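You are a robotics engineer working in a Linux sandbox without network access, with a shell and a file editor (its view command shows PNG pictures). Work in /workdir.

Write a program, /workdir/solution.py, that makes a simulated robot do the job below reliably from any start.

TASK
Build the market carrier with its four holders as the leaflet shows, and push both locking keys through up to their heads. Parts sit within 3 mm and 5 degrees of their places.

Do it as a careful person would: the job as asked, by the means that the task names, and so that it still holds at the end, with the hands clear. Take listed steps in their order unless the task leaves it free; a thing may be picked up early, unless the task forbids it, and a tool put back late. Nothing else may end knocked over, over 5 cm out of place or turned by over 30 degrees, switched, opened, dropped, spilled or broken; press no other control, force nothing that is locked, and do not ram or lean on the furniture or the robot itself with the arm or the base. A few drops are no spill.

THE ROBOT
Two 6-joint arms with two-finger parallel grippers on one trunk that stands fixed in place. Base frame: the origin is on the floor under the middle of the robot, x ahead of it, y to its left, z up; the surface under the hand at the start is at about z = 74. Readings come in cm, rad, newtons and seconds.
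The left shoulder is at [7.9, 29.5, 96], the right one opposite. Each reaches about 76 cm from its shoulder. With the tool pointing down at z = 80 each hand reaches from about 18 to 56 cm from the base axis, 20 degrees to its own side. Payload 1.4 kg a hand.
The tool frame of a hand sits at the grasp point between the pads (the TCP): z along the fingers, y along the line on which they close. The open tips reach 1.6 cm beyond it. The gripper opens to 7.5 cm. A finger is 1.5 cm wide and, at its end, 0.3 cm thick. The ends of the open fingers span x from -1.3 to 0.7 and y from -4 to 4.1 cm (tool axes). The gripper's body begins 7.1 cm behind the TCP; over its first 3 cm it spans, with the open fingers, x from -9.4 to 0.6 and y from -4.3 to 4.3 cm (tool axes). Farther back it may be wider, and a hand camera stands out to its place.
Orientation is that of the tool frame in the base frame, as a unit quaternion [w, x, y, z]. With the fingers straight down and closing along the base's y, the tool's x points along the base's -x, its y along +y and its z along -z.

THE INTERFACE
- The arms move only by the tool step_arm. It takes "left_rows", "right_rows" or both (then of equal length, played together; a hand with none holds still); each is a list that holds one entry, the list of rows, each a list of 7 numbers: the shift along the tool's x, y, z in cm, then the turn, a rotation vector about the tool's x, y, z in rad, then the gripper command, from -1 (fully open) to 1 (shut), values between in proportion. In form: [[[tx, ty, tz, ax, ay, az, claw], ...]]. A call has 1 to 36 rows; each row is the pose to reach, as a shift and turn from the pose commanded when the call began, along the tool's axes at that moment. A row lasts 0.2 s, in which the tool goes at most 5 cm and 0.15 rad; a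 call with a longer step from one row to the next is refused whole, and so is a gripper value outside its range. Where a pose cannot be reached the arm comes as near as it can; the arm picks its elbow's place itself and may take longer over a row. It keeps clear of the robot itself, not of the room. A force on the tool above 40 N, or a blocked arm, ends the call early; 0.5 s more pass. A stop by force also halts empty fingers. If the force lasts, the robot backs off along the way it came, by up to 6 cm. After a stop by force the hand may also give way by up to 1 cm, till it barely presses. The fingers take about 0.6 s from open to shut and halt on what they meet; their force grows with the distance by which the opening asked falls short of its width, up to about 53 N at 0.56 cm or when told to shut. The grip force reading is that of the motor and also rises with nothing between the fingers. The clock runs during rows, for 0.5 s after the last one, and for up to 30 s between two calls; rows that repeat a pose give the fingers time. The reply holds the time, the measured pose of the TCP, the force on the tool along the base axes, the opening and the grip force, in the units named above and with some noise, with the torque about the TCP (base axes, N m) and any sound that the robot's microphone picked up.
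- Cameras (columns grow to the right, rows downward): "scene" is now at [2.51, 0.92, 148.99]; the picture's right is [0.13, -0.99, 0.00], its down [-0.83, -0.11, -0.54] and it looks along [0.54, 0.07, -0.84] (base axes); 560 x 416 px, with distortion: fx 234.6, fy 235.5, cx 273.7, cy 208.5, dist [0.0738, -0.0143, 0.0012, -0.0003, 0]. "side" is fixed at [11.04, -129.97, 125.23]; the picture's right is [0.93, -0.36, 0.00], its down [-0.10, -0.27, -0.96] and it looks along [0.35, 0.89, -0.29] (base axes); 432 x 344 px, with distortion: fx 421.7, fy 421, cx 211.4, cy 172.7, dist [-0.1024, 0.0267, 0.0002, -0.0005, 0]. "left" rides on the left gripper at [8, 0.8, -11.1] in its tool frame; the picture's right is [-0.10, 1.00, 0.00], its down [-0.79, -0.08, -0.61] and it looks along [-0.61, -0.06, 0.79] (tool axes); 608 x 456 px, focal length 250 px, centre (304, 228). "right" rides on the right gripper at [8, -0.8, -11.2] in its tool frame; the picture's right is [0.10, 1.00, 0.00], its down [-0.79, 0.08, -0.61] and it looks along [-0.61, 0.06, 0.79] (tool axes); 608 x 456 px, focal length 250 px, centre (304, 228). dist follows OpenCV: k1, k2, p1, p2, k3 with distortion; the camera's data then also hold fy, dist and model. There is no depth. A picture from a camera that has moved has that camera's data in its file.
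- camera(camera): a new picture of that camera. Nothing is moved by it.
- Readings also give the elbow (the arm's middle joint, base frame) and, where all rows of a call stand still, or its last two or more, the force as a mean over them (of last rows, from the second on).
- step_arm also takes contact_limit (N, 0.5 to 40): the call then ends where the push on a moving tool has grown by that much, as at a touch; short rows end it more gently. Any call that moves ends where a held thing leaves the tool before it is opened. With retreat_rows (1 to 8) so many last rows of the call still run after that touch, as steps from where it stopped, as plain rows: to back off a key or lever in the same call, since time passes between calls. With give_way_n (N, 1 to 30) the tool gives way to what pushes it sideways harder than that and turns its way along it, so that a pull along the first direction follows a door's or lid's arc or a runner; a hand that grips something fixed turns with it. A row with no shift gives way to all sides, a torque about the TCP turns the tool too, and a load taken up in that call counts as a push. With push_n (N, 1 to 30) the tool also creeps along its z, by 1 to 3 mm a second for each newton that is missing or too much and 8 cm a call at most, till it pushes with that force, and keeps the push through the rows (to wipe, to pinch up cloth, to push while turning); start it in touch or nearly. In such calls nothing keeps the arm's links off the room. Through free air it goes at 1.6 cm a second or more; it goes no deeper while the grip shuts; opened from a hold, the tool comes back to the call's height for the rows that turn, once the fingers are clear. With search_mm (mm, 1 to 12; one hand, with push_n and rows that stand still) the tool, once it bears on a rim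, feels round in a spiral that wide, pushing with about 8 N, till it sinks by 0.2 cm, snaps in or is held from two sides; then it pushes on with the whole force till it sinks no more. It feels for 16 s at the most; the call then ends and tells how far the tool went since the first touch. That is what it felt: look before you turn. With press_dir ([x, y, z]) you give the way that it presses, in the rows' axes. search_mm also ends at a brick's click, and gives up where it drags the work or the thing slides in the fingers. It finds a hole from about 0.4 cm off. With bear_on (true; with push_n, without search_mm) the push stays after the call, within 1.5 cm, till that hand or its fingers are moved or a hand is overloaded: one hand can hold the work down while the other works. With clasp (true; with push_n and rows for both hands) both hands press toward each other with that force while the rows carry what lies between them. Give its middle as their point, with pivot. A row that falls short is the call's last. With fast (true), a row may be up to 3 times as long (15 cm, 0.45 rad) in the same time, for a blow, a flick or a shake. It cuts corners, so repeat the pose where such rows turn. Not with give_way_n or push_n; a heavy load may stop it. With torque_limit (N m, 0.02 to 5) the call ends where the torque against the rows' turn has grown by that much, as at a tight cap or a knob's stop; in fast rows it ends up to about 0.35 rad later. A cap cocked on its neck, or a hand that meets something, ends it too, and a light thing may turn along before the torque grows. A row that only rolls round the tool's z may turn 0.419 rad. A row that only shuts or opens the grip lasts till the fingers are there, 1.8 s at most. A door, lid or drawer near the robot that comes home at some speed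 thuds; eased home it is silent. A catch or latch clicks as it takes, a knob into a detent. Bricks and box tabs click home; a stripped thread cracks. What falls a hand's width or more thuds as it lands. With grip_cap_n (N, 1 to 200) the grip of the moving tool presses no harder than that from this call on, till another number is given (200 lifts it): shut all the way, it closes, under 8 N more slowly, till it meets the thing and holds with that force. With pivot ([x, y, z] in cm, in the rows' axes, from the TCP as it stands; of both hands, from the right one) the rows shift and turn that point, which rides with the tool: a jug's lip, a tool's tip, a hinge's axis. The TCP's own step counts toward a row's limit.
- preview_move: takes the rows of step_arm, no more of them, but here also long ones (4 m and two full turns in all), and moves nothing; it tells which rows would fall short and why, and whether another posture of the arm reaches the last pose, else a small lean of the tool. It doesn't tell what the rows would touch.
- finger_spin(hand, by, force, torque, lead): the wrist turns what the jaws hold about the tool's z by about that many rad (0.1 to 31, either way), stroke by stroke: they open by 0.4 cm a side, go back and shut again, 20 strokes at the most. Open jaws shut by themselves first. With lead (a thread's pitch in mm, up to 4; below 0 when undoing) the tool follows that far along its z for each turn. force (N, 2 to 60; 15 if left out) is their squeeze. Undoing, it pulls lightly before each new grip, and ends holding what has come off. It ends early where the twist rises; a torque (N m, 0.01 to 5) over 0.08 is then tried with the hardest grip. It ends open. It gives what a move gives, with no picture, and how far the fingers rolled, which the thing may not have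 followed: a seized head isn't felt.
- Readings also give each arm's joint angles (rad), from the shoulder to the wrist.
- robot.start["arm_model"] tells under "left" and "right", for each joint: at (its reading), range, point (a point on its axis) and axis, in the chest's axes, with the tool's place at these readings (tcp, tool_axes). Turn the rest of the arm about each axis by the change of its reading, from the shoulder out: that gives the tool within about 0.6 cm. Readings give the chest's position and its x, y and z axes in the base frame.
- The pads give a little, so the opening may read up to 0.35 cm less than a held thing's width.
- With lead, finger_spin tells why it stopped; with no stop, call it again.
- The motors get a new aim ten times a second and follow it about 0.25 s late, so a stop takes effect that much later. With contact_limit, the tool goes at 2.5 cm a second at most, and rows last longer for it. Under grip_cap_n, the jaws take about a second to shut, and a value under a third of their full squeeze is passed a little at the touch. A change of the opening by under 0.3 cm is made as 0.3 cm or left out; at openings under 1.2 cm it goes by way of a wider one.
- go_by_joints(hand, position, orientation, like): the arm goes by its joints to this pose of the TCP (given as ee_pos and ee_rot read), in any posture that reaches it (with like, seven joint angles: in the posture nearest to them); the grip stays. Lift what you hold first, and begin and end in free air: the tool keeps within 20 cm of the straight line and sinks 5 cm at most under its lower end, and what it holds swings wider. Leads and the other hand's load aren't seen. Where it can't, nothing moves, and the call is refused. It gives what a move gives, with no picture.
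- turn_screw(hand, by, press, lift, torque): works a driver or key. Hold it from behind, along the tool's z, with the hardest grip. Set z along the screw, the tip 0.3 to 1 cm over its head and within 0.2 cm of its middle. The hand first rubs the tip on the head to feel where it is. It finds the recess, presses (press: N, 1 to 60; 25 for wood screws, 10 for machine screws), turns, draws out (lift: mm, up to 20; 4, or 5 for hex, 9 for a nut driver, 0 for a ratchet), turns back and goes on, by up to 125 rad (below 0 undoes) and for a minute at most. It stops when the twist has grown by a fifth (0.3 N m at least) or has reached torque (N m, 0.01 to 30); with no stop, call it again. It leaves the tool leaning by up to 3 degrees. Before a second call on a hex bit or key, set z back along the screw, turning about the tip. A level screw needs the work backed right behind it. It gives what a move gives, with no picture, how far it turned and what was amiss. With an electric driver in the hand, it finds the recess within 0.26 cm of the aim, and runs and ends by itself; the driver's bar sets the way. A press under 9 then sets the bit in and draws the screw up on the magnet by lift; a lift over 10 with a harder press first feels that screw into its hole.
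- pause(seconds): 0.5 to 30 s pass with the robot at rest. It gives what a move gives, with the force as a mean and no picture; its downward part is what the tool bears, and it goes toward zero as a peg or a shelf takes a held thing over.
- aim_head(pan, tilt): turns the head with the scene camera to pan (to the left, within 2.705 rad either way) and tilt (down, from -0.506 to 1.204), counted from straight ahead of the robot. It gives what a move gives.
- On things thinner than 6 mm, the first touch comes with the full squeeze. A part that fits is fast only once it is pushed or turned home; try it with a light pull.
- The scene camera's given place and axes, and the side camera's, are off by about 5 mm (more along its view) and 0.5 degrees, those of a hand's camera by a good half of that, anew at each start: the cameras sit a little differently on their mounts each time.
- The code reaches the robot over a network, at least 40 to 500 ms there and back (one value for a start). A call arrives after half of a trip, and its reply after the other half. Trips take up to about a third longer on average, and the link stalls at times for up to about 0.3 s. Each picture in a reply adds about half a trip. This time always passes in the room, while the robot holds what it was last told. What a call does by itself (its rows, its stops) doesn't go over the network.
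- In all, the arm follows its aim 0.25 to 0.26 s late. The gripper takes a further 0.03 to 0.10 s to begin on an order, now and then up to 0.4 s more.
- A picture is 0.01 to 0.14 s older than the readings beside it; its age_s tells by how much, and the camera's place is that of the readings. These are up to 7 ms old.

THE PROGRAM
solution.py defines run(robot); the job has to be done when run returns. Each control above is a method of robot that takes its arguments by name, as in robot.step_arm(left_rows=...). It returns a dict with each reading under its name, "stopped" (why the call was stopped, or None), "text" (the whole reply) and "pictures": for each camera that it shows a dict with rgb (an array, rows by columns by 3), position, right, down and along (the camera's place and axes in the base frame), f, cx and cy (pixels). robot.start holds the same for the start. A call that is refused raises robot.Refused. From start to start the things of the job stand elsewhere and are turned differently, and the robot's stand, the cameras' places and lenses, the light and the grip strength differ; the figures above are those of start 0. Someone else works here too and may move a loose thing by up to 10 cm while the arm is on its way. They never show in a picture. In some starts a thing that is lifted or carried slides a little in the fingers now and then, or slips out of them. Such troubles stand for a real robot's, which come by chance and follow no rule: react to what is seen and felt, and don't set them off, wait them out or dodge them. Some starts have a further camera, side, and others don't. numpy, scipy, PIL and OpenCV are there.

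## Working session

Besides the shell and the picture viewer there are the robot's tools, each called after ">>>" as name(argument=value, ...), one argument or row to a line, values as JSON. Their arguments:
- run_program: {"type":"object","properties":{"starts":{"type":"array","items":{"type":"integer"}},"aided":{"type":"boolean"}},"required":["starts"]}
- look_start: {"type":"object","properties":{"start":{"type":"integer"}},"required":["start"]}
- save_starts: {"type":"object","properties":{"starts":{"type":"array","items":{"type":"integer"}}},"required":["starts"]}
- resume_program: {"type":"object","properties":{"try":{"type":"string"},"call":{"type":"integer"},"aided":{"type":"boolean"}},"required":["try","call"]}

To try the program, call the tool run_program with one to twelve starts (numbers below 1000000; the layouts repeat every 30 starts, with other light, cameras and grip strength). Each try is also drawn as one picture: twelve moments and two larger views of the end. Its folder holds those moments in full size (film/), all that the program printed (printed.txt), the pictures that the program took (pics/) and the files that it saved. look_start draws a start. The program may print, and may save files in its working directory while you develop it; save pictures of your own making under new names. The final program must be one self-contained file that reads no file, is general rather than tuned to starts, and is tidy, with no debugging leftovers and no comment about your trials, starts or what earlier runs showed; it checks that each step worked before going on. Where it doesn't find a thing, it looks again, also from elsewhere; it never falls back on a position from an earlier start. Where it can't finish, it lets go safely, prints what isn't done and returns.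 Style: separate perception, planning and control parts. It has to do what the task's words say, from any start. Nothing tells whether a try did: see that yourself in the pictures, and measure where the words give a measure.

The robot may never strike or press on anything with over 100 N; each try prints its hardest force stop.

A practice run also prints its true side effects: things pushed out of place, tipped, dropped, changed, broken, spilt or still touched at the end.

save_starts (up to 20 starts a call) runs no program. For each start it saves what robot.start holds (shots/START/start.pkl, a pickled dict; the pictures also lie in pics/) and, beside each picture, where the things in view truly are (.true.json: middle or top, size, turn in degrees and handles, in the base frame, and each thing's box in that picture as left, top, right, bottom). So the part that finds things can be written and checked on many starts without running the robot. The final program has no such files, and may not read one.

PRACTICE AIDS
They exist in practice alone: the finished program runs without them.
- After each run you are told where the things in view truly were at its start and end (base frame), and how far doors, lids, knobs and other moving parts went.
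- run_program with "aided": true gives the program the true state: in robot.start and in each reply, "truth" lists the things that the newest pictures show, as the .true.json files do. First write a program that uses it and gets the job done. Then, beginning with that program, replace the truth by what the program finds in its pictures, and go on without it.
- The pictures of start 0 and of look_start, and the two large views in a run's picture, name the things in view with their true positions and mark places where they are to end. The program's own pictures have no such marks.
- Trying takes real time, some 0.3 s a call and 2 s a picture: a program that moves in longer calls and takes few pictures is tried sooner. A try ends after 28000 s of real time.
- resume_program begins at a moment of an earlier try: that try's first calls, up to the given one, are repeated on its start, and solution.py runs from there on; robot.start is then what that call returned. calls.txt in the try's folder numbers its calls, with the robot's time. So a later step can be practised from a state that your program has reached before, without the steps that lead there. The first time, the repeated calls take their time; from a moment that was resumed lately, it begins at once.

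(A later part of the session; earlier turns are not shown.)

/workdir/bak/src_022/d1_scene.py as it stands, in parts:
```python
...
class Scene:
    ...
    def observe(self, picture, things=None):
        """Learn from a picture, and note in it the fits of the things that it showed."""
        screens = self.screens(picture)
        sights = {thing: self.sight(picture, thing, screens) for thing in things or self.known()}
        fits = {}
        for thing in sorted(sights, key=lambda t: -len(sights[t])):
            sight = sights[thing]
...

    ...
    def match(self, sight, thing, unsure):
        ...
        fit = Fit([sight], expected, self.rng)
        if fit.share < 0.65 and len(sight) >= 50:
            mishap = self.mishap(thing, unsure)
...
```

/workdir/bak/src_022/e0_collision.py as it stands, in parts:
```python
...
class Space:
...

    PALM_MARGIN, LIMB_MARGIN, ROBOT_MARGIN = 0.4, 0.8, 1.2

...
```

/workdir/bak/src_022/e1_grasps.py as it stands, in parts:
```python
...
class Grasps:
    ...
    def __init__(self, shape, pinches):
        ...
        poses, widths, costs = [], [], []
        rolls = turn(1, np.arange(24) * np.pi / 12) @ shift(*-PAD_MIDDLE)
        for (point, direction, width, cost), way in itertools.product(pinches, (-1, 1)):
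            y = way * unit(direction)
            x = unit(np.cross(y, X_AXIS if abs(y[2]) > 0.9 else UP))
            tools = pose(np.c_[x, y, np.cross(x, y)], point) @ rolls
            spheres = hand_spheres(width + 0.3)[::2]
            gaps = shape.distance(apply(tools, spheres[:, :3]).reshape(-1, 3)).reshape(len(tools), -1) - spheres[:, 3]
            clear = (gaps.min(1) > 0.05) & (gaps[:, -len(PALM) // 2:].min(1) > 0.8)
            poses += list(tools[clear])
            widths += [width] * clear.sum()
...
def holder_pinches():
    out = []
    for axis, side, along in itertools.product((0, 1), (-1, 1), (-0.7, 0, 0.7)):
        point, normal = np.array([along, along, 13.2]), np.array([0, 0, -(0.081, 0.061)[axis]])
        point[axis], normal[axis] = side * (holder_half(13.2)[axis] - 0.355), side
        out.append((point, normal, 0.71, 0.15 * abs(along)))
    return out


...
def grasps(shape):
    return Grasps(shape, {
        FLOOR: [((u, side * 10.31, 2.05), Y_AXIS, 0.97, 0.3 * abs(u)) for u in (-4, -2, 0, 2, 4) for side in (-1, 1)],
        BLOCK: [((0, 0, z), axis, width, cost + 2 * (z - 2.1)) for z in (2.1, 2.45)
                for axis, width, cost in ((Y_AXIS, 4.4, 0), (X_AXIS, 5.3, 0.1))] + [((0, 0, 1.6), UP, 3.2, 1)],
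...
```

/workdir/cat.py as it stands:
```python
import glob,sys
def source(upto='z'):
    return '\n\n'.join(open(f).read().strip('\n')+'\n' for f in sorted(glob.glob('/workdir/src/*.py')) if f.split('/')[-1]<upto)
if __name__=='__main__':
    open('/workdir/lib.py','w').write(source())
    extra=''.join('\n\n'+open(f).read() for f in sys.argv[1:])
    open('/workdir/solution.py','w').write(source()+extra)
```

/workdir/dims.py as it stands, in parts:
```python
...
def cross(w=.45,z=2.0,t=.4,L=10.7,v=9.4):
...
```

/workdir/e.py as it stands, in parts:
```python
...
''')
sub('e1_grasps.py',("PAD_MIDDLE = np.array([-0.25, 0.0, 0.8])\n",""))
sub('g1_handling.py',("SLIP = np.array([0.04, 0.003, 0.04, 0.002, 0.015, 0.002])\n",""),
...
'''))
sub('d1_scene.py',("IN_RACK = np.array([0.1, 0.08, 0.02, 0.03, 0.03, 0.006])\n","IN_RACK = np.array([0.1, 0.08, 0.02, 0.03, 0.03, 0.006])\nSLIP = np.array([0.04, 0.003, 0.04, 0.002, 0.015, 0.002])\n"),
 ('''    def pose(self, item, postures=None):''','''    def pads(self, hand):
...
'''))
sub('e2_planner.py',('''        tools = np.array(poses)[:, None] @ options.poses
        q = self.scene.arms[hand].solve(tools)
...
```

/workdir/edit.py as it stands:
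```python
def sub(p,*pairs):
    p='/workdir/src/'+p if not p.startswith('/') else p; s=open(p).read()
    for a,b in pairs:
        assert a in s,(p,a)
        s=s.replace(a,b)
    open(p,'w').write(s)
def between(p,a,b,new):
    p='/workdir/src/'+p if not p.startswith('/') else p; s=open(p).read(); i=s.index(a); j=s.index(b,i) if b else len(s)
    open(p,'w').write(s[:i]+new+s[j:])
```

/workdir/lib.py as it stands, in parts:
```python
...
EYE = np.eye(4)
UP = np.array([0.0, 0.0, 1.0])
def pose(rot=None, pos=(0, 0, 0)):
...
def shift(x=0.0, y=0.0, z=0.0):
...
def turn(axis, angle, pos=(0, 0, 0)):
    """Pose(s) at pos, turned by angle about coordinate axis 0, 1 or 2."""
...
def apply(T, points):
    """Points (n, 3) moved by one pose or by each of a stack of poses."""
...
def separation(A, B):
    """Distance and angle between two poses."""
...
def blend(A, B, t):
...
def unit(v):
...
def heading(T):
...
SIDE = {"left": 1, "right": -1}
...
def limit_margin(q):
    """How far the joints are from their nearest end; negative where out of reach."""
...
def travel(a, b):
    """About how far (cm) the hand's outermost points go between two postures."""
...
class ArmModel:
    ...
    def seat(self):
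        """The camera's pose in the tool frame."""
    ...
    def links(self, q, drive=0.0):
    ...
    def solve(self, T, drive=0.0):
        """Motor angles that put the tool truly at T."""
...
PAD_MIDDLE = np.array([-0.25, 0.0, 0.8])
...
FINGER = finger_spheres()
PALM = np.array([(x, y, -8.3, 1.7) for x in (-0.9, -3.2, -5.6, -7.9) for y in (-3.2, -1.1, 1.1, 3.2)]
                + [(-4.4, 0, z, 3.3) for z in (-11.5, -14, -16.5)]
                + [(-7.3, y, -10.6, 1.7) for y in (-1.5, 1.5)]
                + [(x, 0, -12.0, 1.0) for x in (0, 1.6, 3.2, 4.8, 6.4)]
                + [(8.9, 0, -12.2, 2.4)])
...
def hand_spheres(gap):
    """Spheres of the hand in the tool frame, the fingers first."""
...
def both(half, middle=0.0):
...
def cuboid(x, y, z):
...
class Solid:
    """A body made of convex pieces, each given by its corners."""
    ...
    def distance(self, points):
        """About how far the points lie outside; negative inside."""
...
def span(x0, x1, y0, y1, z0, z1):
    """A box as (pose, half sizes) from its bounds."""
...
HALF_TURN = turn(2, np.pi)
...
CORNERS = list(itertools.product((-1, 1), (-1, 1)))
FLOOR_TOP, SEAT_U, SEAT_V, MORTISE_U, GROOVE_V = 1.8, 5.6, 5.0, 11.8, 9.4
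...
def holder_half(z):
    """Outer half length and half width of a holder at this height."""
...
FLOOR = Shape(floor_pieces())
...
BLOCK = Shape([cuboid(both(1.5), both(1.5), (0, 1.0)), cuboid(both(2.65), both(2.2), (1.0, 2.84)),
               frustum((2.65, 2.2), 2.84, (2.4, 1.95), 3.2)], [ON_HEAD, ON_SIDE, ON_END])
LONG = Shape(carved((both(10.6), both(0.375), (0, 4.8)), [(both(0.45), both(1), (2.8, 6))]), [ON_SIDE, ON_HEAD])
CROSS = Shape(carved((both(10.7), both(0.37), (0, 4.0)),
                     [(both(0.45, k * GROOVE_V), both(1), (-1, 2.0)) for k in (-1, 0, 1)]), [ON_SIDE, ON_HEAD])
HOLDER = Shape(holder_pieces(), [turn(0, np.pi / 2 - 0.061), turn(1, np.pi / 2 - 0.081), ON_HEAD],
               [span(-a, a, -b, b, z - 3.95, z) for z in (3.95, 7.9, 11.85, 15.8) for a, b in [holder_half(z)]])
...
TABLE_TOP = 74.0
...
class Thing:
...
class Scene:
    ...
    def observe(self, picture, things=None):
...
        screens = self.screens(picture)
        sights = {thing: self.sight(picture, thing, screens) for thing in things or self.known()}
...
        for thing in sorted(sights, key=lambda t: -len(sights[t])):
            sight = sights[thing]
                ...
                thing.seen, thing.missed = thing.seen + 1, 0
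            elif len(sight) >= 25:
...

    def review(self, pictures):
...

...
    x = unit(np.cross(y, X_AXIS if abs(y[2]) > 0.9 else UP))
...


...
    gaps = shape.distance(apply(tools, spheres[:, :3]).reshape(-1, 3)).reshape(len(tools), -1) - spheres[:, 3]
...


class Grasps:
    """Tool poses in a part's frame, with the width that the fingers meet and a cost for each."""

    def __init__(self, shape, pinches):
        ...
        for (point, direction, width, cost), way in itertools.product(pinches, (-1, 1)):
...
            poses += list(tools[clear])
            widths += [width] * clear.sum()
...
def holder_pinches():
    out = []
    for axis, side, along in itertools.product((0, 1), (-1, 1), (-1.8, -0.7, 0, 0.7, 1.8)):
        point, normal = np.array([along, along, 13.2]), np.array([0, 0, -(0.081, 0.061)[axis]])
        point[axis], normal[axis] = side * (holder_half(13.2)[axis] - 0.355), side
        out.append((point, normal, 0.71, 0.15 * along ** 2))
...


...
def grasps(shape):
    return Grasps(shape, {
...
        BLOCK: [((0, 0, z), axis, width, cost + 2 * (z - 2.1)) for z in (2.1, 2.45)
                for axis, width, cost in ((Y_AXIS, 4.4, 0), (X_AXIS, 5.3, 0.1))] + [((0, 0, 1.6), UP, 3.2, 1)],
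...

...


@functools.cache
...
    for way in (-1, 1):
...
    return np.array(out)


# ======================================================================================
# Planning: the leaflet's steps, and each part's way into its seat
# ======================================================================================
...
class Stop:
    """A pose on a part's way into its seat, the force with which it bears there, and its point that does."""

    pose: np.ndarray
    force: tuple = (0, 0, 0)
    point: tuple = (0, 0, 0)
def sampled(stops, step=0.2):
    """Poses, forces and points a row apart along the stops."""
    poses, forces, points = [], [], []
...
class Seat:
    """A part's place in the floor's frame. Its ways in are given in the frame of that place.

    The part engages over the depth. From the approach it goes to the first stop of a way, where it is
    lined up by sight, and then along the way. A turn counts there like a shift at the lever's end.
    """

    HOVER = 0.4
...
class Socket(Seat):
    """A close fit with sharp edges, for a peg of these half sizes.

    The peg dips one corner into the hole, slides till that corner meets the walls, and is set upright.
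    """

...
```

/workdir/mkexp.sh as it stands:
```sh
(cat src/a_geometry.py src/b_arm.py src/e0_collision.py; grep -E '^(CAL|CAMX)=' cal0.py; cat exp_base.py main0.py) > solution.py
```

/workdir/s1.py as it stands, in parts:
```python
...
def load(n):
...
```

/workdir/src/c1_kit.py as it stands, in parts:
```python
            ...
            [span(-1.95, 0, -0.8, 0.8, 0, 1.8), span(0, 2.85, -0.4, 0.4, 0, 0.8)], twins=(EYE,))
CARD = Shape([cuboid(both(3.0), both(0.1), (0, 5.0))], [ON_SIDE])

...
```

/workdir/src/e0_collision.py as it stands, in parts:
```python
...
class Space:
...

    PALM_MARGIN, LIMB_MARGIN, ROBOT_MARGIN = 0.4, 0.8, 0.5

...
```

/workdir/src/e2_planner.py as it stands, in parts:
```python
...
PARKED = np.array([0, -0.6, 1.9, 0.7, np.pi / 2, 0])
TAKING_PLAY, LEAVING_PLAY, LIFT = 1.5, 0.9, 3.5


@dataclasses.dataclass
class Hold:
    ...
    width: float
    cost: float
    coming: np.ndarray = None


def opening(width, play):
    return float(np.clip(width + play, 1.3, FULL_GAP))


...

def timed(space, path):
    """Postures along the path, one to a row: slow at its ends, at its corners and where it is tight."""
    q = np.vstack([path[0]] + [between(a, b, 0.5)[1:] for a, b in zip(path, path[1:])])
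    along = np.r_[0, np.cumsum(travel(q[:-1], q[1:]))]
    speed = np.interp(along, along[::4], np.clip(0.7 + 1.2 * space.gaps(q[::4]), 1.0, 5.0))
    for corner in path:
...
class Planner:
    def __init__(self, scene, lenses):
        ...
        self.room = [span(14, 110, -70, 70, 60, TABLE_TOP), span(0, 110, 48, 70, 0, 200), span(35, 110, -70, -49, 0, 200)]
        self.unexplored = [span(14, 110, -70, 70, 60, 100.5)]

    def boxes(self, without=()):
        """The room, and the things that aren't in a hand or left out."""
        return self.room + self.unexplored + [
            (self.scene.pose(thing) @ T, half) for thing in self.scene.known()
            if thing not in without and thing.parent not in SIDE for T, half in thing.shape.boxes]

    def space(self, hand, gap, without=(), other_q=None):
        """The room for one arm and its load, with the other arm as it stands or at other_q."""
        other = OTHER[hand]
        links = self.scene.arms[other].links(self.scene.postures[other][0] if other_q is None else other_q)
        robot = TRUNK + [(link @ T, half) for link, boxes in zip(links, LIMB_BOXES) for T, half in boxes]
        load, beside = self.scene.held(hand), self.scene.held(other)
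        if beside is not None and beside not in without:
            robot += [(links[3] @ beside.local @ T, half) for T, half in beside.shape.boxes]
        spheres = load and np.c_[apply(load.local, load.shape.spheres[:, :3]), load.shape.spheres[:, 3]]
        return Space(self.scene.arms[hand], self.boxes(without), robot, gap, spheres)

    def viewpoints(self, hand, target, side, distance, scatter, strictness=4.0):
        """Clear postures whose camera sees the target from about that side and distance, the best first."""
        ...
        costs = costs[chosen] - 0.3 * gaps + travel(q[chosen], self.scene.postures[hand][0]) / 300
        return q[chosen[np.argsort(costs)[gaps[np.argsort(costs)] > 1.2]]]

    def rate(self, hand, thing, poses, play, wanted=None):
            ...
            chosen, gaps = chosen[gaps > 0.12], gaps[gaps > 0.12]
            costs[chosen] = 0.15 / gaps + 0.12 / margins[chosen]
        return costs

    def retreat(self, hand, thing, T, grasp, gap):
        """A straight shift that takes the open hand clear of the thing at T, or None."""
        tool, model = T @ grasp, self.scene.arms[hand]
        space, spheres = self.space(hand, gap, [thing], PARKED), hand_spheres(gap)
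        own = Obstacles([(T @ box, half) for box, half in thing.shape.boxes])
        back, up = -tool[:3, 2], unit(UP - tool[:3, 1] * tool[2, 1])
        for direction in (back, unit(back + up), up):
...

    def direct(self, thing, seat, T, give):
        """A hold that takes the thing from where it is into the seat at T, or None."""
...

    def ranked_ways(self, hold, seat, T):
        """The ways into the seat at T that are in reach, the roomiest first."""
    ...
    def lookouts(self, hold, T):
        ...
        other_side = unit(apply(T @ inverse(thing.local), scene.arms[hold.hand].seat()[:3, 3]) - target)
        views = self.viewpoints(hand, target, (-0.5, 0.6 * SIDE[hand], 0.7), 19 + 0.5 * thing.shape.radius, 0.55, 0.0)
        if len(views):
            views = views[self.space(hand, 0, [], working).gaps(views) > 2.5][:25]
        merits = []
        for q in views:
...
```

```bash
cd /workdir && cat > ed1.py <<'EOF'
from edit import sub, between
sub('d1_scene.py',
('''        """Learn from a picture, and note in it the fits of the things that it showed."""''',
 '''        """Learn from a picture, and note in it the things that it showed and those that it should have."""'''),
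('''        fits = {}
        for thing in sorted''','''        fits, misses = {}, []
        for thing in sorted'''),
('''            elif len(sight) >= 25:
                thing.missed += 1
        picture.pose, picture.fits = self.camera(picture), fits
''','''            elif len(sight) >= 25:
                misses.append(thing)
                bare = sight.bare(EYE)
                thing.missed += bare.sum() > 0.4 * len(bare) + 2
        picture.pose, picture.fits, picture.misses = self.camera(picture), fits, misses
'''),
('len(sight) >= 50','len(sight) >= 25'))
sub('e0_collision.py',('= 0.4, 0.8, 1.2','= 0.4, 0.8, 0.5'))
sub('e1_grasps.py',
('''        FLOOR: [((u, side * 10.31, 2.05), Y_AXIS, 0.97, 0.3 * abs(u)) for u in (-4, -2, 0, 2, 4) for side in (-1, 1)],
''','''        FLOOR: [((i * SEAT_U, j * 8.67, 2.0), Y_AXIS, 4.26, 0) for i, j in CORNERS],
'''),
('''itertools.product((0, 1), (-1, 1), (-0.7, 0, 0.7)):''','''itertools.product((0, 1), (-1, 1), (-1.8, -0.7, 0, 0.7, 1.8)):'''),
('''0.71, 0.15 * abs(along)))
    return out
''','''0.71, 0.15 * along ** 2))
    return out + [((x, 0, z), Y_AXIS, 2 * holder_half(z)[1], 2) for x in (-2.8, 2.8) for z in (3, 5)]
'''),
('''class Grasps:
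''','''def rolled(point, direction):
    """Tool poses all round a pinch with this point between the pads and this closing direction."""
    y = unit(direction)
    x = unit(np.cross(y, X_AXIS if abs(y[2]) > 0.9 else UP))
    return pose(np.c_[x, y, np.cross(x, y)], point) @ turn(1, np.arange(24) * np.pi / 12) @ shift(*-PAD_MIDDLE)


def finger_gaps(shape, tools, gap):
    """For each tool pose, how far the fingers and how far the palm stay from the shape."""
    spheres = hand_spheres(gap)[::2]
    gaps = shape.distance(apply(tools, spheres[:, :3]).reshape(-1, 3)).reshape(len(tools), -1) - spheres[:, 3]
    return gaps[:, :-len(PALM) // 2].min(1), gaps[:, -len(PALM) // 2:].min(1)


class Grasps:
'''),
('''        rolls = turn(1, np.arange(24) * np.pi / 12) @ shift(*-PAD_MIDDLE)
''',''),
('''            y = way * unit(direction)
            x = unit(np.cross(y, X_AXIS if abs(y[2]) > 0.9 else UP))
            tools = pose(np.c_[x, y, np.cross(x, y)], point) @ rolls
            spheres = hand_spheres(width + 0.3)[::2]
            gaps = shape.distance(apply(tools, spheres[:, :3]).reshape(-1, 3)).reshape(len(tools), -1) - spheres[:, 3]
            clear = (gaps.min(1) > 0.05) & (gaps[:, -len(PALM) // 2:].min(1) > 0.8)
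''','''            tools = rolled(point, way * direction)
            fingers, palm = finger_gaps(shape, tools, width + 0.3)
            clear = (fingers > 0.05) & (palm > 0.8)
'''))
open('/workdir/src/e1_grasps.py','a').write('''

SQUEEZE_WIDTH = 3.35


@functools.cache
def key_squeezes():
    """Tool poses, in the frame of a key that is home, that pinch its head and the tenon just above its shaft."""
    shaft, out = Solid([cuboid((0, 6), both(0.4), (0, 0.8)), cuboid(both(9), both(1.7), (-1.6, 0.1))]), []
    for way in (-1, 1):
        for tool in rolled((-0.275, 0, 1.4), way * X_AXIS):
            raised = turn(2, np.zeros(30), np.outer(np.arange(30) * 0.04, UP)) @ tool
            fingers, palm = finger_gaps(shaft, raised, SQUEEZE_WIDTH)
            clear = (fingers > 0.33) & (palm > 0.8)
            if clear.any() and tool[2, 2] < 0.1:
                out.append(raised[clear.argmax()])
    return np.array(out)
''')
EOF
python3 ed1.py && python3 cat.py && python3 - <<'EOF'
from lib import *
np.set_printoptions(suppress=True,precision=2)
K=key_squeezes()
for T in K[:len(K)//2]:
    sp=hand_spheres(0)[:len(FINGER)]; p=apply(T,sp[:,:3]); m=np.abs(p[:,1])<0.8
    print(T[:3,2],T[:3,0],apply(T,PAD_MIDDLE), 'lowest',(p[m,2]-sp[m,3]).min().round(2))
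print(len(K), len(grasps(FLOOR).poses), len(grasps(HOLDER).poses),(grasps(HOLDER).widths>5).sum())
EOF
```

```text
[0. 1. 0.] [ 0.  0. -1.] [-0.28  0.    2.04] lowest 1.14
[ 0.    0.97 -0.26] [ 0.   -0.26 -0.97] [-0.28  0.    2.08] lowest 1.04
[ 0.    0.87 -0.5 ] [ 0.   -0.5  -0.87] [-0.28  0.    2.04] lowest 0.93
[ 0.    0.71 -0.71] [ 0.   -0.71 -0.71] [-0.28  0.    2.04] lowest 0.91
[ 0.    0.5  -0.87] [ 0.   -0.87 -0.5 ] [-0.28  0.    2.08] lowest 1.0
[ 0.    0.26 -0.97] [ 0.   -0.97 -0.26] [-0.28  0.    2.04] lowest 1.07
[ 0.  0. -1.] [ 0. -1. -0.] [-0.28  0.    1.96] lowest 1.16
[ 0.   -0.26 -0.97] [ 0.   -0.97  0.26] [-0.28  0.    2.  ] lowest 1.07
[ 0.   -0.5  -0.87] [ 0.   -0.87  0.5 ] [-0.28  0.    2.  ] lowest 1.0
[ 0.   -0.71 -0.71] [ 0.   -0.71  0.71] [-0.28  0.    2.04] lowest 1.02
[ 0.   -0.87 -0.5 ] [ 0.   -0.5   0.87] [-0.28  0.    2.12] lowest 1.14
[ 0.   -0.97 -0.26] [ 0.   -0.26  0.97] [-0.28  0.    2.24] lowest 1.15
[ 0. -1. -0.] [ 0. -0.  1.] [-0.28  0.    2.48] lowest 1.28
26 44 256 82
```

```bash
cd /workdir && cat > src/e1b_seats.py <<'EOF'
# ======================================================================================
# Planning: the leaflet's steps, and each part's way into its seat
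# ======================================================================================

HOME_SLACK = 0.22


@dataclasses.dataclass
class Stop:
    """A pose on a part's way into its seat, the force with which it bears there, and its point that does.

    Where a slack is given, the part is looked at and may be no farther short of the pose than that.
    """

    pose: np.ndarray
    force: tuple = (0, 0, 0)
    point: tuple = (0, 0, 0)
    slack: float = 0.0


def sampled(stops, step=0.2):
    """Poses, forces and points a row apart along the stops."""
    poses, forces, points = [], [], []
    for a, b in zip(stops, stops[1:]):
        distance, angle = separation(a.pose, b.pose)
        count = int(max(distance / step, 15 * angle / step, np.linalg.norm(np.subtract(b.force, a.force)) / 1.2)) + 1
        poses += list(blend(a.pose, b.pose, np.arange(1, count + 1) / count))
        forces += list(np.linspace(a.force, b.force, count + 1)[1:])
        points += list(np.linspace(a.point, b.point, count + 1)[1:])
    return np.array(poses), np.array(forces), np.array(points)


class Seat:
    """A part's place in the floor's frame. Its ways in are given in the frame of that place.

    The part engages over the depth. From the approach it goes to the first stop of a way, where it is
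    lined up by sight, and then along the way. A turn counts there like a shift at the lever's end.
    A seat on other parts, its bearers, sways with them.
    """

    HOVER, inward = 0.4, -UP

    def __init__(self, shape, place, depth, approach, lever=3.0, bearers=()):
        self.shape, self.place, self.depth, self.lever, self.bearers = shape, place, depth, lever, bearers
        self.approach = shift(*approach)
        self.mouth = shift(*-self.inward * (depth + self.HOVER))
        self.thing = None

    def ways(self):
        return [[Stop(self.mouth), Stop(EYE), Stop(EYE, 4 * self.inward, slack=HOME_SLACK)]]


class Tenons(Seat):
    """The bar's seat. It goes down only once both tenons have entered."""

    def ways(self):
        first, *rest = super().ways()[0]
        return [[first, Stop(shift(z=self.depth - 1.1), self.inward, slack=0.6), *rest]]


class Keyhole(Seat):
    """A key's seat. The uprights yield to a push, so this way only starts the key in its hole."""

    inward = X_AXIS

    def ways(self):
        tip = (self.depth, 0, 0.4)
        return [[Stop(shift(z=0.12) @ self.mouth, point=tip), Stop(shift(-2.3, 0, 0.08), point=tip),
                 Stop(shift(-1.2, 0, 0.03), (2, 0, -0.5), tip, slack=1.15)]]


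class Socket(Seat):
    """A close fit with sharp edges, for a peg of these half sizes.

    The peg dips one corner into the hole, slides till that corner meets the walls, and is set upright.
    """

    def __init__(self, shape, place, depth, approach, half, tilts, insets, pushes, corners=CORNERS, **others):
        super().__init__(shape, place, depth, approach, **others)
        self.half, self.tilts, self.insets = np.array(half), np.radians(tilts), np.array(insets)
        self.pushes, self.corners = np.array(pushes), np.array(corners)

    def way(self, signs):
        corner = np.r_[self.half * signs, 0]
        low = self.depth - ((2 * self.half - self.insets) * np.sin(self.tilts)).min() - 0.15

        def stop(share, aside, height, push, down, slack=0.0):
            about_y, about_x = share * self.tilts * signs
            lean = shift(*corner + (*aside * signs, height)) @ turn(1, about_y) @ turn(0, -about_x) @ shift(*-corner)
            return Stop(lean, (*push * self.pushes * signs, -down), share * corner, slack)

        return [stop(1, -self.insets, self.depth + self.HOVER, 0, 0), stop(1, -self.insets, low, 0, 0),
                stop(1, -self.insets, low, 0, 2), stop(1, 0.1, low - 0.1, 1, 2), stop(0.5, 0.1, low / 2 - 0.1, 1, 2),
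                stop(0, 0.1, 0, 0.7, 3), stop(0, 0, 0, 0, 5, HOME_SLACK)]

    def ways(self):
        return [self.way(signs) for signs in self.corners]


BAR_LEVEL = 19.58
BAR_TOP = BAR_LEVEL + 1.6
CARRIER_BULK = [span(-10.5, 10.5, -9.1, 9.1, 0, 17.6), span(-14.3, 14.3, -2.3, 2.3, 0, 23.3), *FLOOR.boxes]

# Spreads by which the parts of the handle may have swayed after a touch.
SWAY = {UPRIGHT: np.array([0.01, 0.01, 0.01, 0.006, 0.02, 0.004]), BAR: np.array([0.4, 0.12, 0.03, 0.006, 0.003, 0.006]),
        KEY: np.array([0.4, 0.12, 0.03, 0.006, 0.006, 0.01]), CARD: np.array([0.4, 0.12, 0.03, 0.01, 0.003, 0.006])}


def leaflet_seats(far):
    """The seats in the leaflet's order; far is the side of the floor's y that lies away from the robot."""
    quarters = [(i, j * far) for j in (1, -1) for i in (-1, 1)]
    ends = [EYE, HALF_TURN]
    blocks = [Socket(BLOCK, shift(i * SEAT_U, j * SEAT_V, 0.8), 1.0, (0, 0, 3), (1.5, 1.5), (6, 6), (0.4, 0.4), (2, 2))
              for i, j in quarters]
    dividers = [Socket(LONG, shift(0, k * far * GROOVE_V, 1.0), 0.8, (0, 0, 4.5), (10.6, 0.375), (3.5, 12), (0.4, 0.33),
                       (3, 1.5), lever=8) for k in (1, 0, -1)]
    cross = Seat(CROSS, turn(2, np.pi / 2, (0, 0, FLOOR_TOP)), 4.0, (0, 0, 6), lever=8)
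    holders = [Seat(HOLDER, shift(i * SEAT_U, j * SEAT_V, FLOOR_TOP), 2.2, (i * 0.7, j * 0.7, 6)) for i, j in quarters]
    uprights = [Socket(UPRIGHT, end @ shift(MORTISE_U, 0, 0.58), 1.22, (1.8, 0, 3), (0.7, 1.5), (8, 5), (0.4, 0.4), (2, 2),
                       [(1, -1), (1, 1)]) for end in ends]
    bar = Tenons(BAR, shift(z=BAR_LEVEL), 3.7, (0, 0, 6), lever=10, bearers=uprights)
    keys = [Keyhole(KEY, end @ shift(MORTISE_U - 0.7, 0, BAR_TOP + 0.03), 2.85, (-4.5, 0, 2), bearers=[upright])
            for end, upright in zip(ends, uprights)]
    card = Socket(CARD, turn(2, -far * np.pi / 2 + np.pi / 2, (0, 0, BAR_TOP - 1)), 1.0, (0, 0, 3), (3.0, 0.1), (10, 20),
                  (0.35, 0.13), (1.5, 1), bearers=[bar])
    return [*blocks, *dividers, cross, *holders, *uprights, bar, *keys, card]
EOF
python3 - <<'EOF'
from lib import *
import pickle
np.set_printoptions(suppress=True,precision=2)
for n in (0,2,3,9,12,14,20,26):
    d=pickle.load(open(f'v/scene{n}.pkl','rb')); P=d['poses']
    print(n,'floor',P[0][:2,3],round(np.degrees(heading(P[0]))),'rack',P[1][:2,3],round(np.degrees(heading(P[1]))),'card',P[6][:2,3],round(np.degrees(heading(P[6]))))
EOF
ls start0/pics; python3 -c "
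import json;d=json.load(open('start0/pics/000_scene.json'));print(str(d)[:300])"; grep -rl "stall card" runs/022_start12/*.txt shots/*/pics/*.true.json 2>/dev/null | head -3
```

```text
0 floor [58.76 -2.81] 90 rack [ 53.76 -38.52] -8 card [ 39.94 -30.28] -97
2 floor [41.38  7.72] 87 rack [ 37.63 -25.92] 0 card [ 22.69 -19.62] -90
3 floor [52.12  0.79] 89 rack [ 49.66 -32.33] -1 card [ 35.01 -25.83] -91
9 floor [51.77  8.1 ] 93 rack [ 50.34 -26.06] -4 card [ 36.07 -18.74] -94
12 floor [45.29  5.64] 90 rack [ 42.58 -24.71] 0 card [ 27.75 -18.5 ] -90
14 floor [56.49 -3.55] 83 rack [ 54.36 -37.51] -1 card [ 39.73 -30.98] -91
20 floor [55.67  6.97] 87 rack [ 54.75 -27.23] 0 card [ 39.91 -20.87] -90
26 floor [46.14  2.77] 85 rack [ 41.64 -31.07] -4 card [ 27.3  -23.79] -94
000_left.json
000_left.png
000_right.json
000_right.png
000_scene.json
000_scene.png
000_side.json
000_side.png
{'position': [2.51, 0.92, 148.99], 'right': [0.1291, -0.9916, 0.0], 'down': [-0.8336, -0.1086, -0.5417], 'along': [0.5371, 0.0699, -0.8406], 'f': 234.6, 'cx': 273.7, 'cy': 208.5, 'fy': 235.5, 'dist': [0.0738, -0.0143, 0.0012, -0.0003, 0], 'model': 'radial', 'age_s': 0.13}
shots/0/pics/000_left.true.json
shots/0/pics/000_right.true.json
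shots/0/pics/000_scene.true.json
```

```bash
cd /workdir && cat > ed2.py <<'EOF'
from edit import sub, between
sub('e1b_seats.py',('''    card = Socket(CARD, turn(2, -far * np.pi / 2 + np.pi / 2, (0, 0, BAR_TOP - 1)), 1.0, (0, 0, 3), (3.0, 0.1), (10, 20),
''','''    card = Socket(CARD, ends[int(far < 0)] @ shift(z=BAR_TOP - 1), 1.0, (0, 0, 3), (3.0, 0.1), (10, 20),
'''))
sub('c1_kit.py',('CARD = Shape([cuboid(both(3.0), both(0.1), (0, 5.0))], [ON_SIDE])','CARD = Shape([cuboid(both(3.0), both(0.1), (0, 5.0))], [ON_SIDE], twins=(EYE,))'))
sub('e2_planner.py',
('''TAKING_PLAY, LEAVING_PLAY, LIFT = 1.5, 0.9, 3.5
''','''TAKING_PLAY, LEAVING_PLAY, LIFT = 1.5, 0.9, 3.5
WORKPLACE, FARTHEST_WORKPLACE = 45.0, 48.0
'''),
('''    cost: float
    coming: np.ndarray = None
''','''    cost: float
    coming: np.ndarray = None

    def tool(self, T):
        """The tool's pose for the thing at T."""
        return T @ self.twin @ self.grasp
'''),
('''def timed(space, path):
    """Postures along the path, one to a row: slow at its ends, at its corners and where it is tight."""
    q = np.vstack([path[0]] + [between(a, b, 0.5)[1:] for a, b in zip(path, path[1:])])
    along = np.r_[0, np.cumsum(travel(q[:-1], q[1:]))]
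''','''def moved_boxes(T, boxes):
    return [(T @ box, half) for box, half in boxes]


def timed(space, path, short=0.0):
    """Postures along the path till so short of its end, one to a row: slow at the ends, at corners and where it is tight."""
    q = np.vstack([path[0]] + [between(a, b, 0.5)[1:] for a, b in zip(path, path[1:])])
    q = q[:max(2, np.flatnonzero(travel(q, q[-1]) >= short).max(initial=0) + 1)]
    along = np.r_[0, np.cumsum(travel(q[:-1], q[1:]))]
'''),
('''        self.unexplored = [span(14, 110, -70, 70, 60, 100.5)]

    def boxes(self, without=()):
        """The room, and the things that aren't in a hand or left out."""
        return self.room + self.unexplored + [
            (self.scene.pose(thing) @ T, half) for thing in self.scene.known()
            if thing not in without and thing.parent not in SIDE for T, half in thing.shape.boxes]
''','''        self.unexplored = [span(14, 110, -70, 70, 60, 100.5)]
        self.supposed, self.ignored = [], []
        self.shunned = {hand: [] for hand in SIDE}

    @contextlib.contextmanager
    def supposing(self, boxes=(), without=()):
        """Plan as if these boxes were there, and these things were not."""
        before = self.supposed, self.ignored
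        self.supposed, self.ignored = [*before[0], *boxes], [*before[1], *without]
        try:
            yield
        finally:
            self.supposed, self.ignored = before

    def boxes(self, without=()):
        """The room, and the things that aren't in a hand or left out."""
        things = [t for t in self.scene.known() if t not in (*without, *self.ignored) and t.parent not in SIDE]
        return self.room + self.unexplored + self.supposed + [
            box for thing in things for box in moved_boxes(self.scene.pose(thing), thing.shape.boxes)]
'''),
('''        robot = TRUNK + [(link @ T, half) for link, boxes in zip(links, LIMB_BOXES) for T, half in boxes]
''','''        robot = TRUNK + [box for link, boxes in zip(links, LIMB_BOXES) for box in moved_boxes(link, boxes)]
'''),
('''            robot += [(links[3] @ beside.local @ T, half) for T, half in beside.shape.boxes]
''','''            robot += moved_boxes(links[3] @ beside.local, beside.shape.boxes)
'''),
('''        own = Obstacles([(T @ box, half) for box, half in thing.shape.boxes])
''','''        own = Obstacles(moved_boxes(T, thing.shape.boxes))
'''),
('''            costs[chosen] = 0.15 / gaps + 0.12 / margins[chosen]
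        return costs
''','''            costs[chosen] = 0.15 / gaps + 0.12 / margins[chosen]
        for T in self.shunned[hand]:
            costs += 2 * (np.abs((tools - T) * (5, 5, 5, 1)).max((2, 3)) < 2).any(0)
        return costs
'''))
between('e2_planner.py','    def direct(self, thing, seat, T, give):','    def ranked_ways','''    def direct(self, thing, T, give):
        """A hold that takes the thing from where it is to T by one of the given grasps, or None."""
        here = self.scene.pose(thing)
        return self.hold(thing, {hand: costs + self.taking(hand, thing, here, costs < np.inf)
                                 for hand, costs in give.items()}, [T])

    def can_take(self, thing):
        return self.hold(thing, {hand: self.taking(hand, thing, self.scene.pose(thing)) for hand in SIDE}, []) is not None

    def spots(self, thing, rests):
        """Poses at which the thing could rest on the table, well clear of all else."""
        count, shape = 2500, thing.shape
        places = np.c_[self.rng.uniform((22, -50), (60, 50), (count, 2)), np.full(count, TABLE_TOP)]
        poses = turn(2, self.rng.uniform(-np.pi, np.pi, count), places) @ self.rng.choice(
            [rest @ twin for rest in rests for twin in shape.twins], count)
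        table, half = self.room[0]
        inside = (np.abs(apply(poses, cuboid(*np.c_[shape.low, shape.high])) - table[:3, 3])[..., :2] < half[:2] - 1).all((1, 2))
        gaps = Obstacles(self.boxes([thing])[1:]).gaps(poses[inside], shape.spheres, 5.0)
        return poses[inside][np.argsort(-gaps, kind="stable")[:(gaps > 1.3).sum()]]

    def leaving(self, hand, thing, spot, wanted):
        """Costs of the wanted grasps for putting the thing down at the spot."""
        return self.rate(hand, thing, [spot, shift(z=LIFT) @ spot], LEAVING_PLAY, wanted)

    def by_way_of_table(self, thing, give, reserved=()):
        """A hold, and a spot outside the reserved boxes from which one of the given grasps can take the thing on; or None."""
        here, options, found = self.scene.pose(thing), grasps(thing.shape), []
        take = {hand: self.taking(hand, thing, here) + options.costs for hand in SIDE}
        if self.hold(thing, take, []) is None:
            return None
        with self.supposing(reserved):
            spots = self.spots(thing, thing.shape.stable)
        for spot in spots[:300]:
            with self.supposing(reserved):
                onward = min((costs + self.taking(hand, thing, spot, costs < np.inf)).min() for hand, costs in give.items())
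            if onward < np.inf:
                hold = self.hold(thing, {hand: table + 1.5 * onward + self.leaving(hand, thing, spot, table.min(0) < np.inf)
                                         for hand, table in take.items()}, [spot])
                found += [(hold, spot)] if hold else []
            if len(found) >= 12:
                break
        return min(found, key=lambda item: item[0].cost, default=None)

    def resting_place(self, hold):
        """A spot at which the hand can put down what it holds, if possible so that it can be taken again."""
        thing, hand, found = hold.thing, hold.hand, []
        wanted = (grasps(thing.shape).poses == hold.grasp).all((1, 2))
        for rests in (thing.shape.stable, thing.shape.rests):
            for spot in self.spots(thing, rests)[:600]:
                cost = self.leaving(hand, thing, spot, wanted).min()
                if cost < np.inf and self.retreat(hand, thing, spot, hold.grasp, opening(hold.width, LEAVING_PLAY)) is not None:
                    found.append((cost + 2 * (spot[2, 2] < 0.9), spot))
                if len(found) >= 12:
                    break
            if found:
                return min(found, key=lambda item: item[0])[1]
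        raise Trouble(f"there is no place to put the {thing.name} down")

    def track(self, floor, goal):
        """Boxes that the floor passes through when it slides to the goal."""
        return [box for T in blend(self.scene.pose(floor), goal, np.linspace(0, 1, 5)) for box in moved_boxes(T, FLOOR.boxes)]

    def touched_by(self, boxes, things, margin):
        obstacles = Obstacles(boxes)
        return [t for t in things if obstacles.gaps(self.scene.pose(t)[None], t.shape.spheres)[0] < margin]

    def workplace(self, floor):
        """Where the floor has to lie for the arms to reach all of its seats, with the least in its way."""
        here, others = self.scene.pose(floor), [t for t in self.scene.known() if t.parent is None and t is not floor]
        if here[0, 3] < FARTHEST_WORKPLACE:
            return here

        def cost(goal):
            in_way = self.touched_by(self.track(floor, goal), others, 1.5)
            return sum(100 if t.shape is RACK else 1 for t in in_way) + 0.2 * np.hypot(goal[0, 3] - WORKPLACE, goal[1, 3] / 3)

        return min((shift(x - here[0, 3], y) @ here for x in np.arange(WORKPLACE, FARTHEST_WORKPLACE, 1.0)
                    for y in np.arange(-2, 3) * 0.15 * (here[0, 3] - x)), key=cost)

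    def squeeze(self, key, T, gap):
        """A hold on the key at T and its tenon, for which the fingers open by this gap."""
        tools, ranked = key_squeezes(), []
        for hand in SIDE:
            q = self.scene.arms[hand].solve(T @ tools)
            gaps = self.space(hand, gap, [key, *self.scene.known(UPRIGHT)], PARKED).gaps(q, 1.5)
            ranked += [(0.15 / gaps[i] + 0.12 / limit_margin(q[i]) + 0.5 * abs(tools[i, 1, 2]), hand, i)
                       for i in np.flatnonzero((gaps > 0.12) & (limit_margin(q) > 0.08))]
        for cost, hand, i in sorted(ranked):
            for direction in (UP, -(T @ tools[i])[:3, 2]):
                way = np.array([shift(*direction * far) @ T @ tools[i] for far in (1, 2, 3)])
                if self.space(hand, gap, [key], PARKED).gaps(self.scene.arms[hand].solve(way), 1.5).min() > 0.12:
                    return Hold(key, hand, EYE, tools[i], SQUEEZE_WIDTH, cost, shift(*direction * 3))
        raise Trouble(f"no way to squeeze the {key.name} home")

''')
sub('e2_planner.py',
('''        views = self.viewpoints(hand, target, (-0.5, 0.6 * SIDE[hand], 0.7), 19 + 0.5 * thing.shape.radius, 0.55, 0.0)
        if len(views):
            views = views[self.space(hand, 0, [], working).gaps(views) > 2.5][:25]
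''','''        for distance in (19 + 0.5 * thing.shape.radius, 34):
            views = self.viewpoints(hand, target, (-0.5, 0.6 * SIDE[hand], 0.7), distance, 0.55, 0.0)
            views = views[self.space(hand, 0, [], working).gaps(views) > 3.0][:25]
            if len(views):
                break
'''),
('''gaps[np.argsort(costs)] > 1.2]]]''','''gaps[np.argsort(costs)] > 1.5]]]'''))
EOF
python3 ed2.py && python3 cat.py && python3 -c "import lib"
```

```text
(no output)
```

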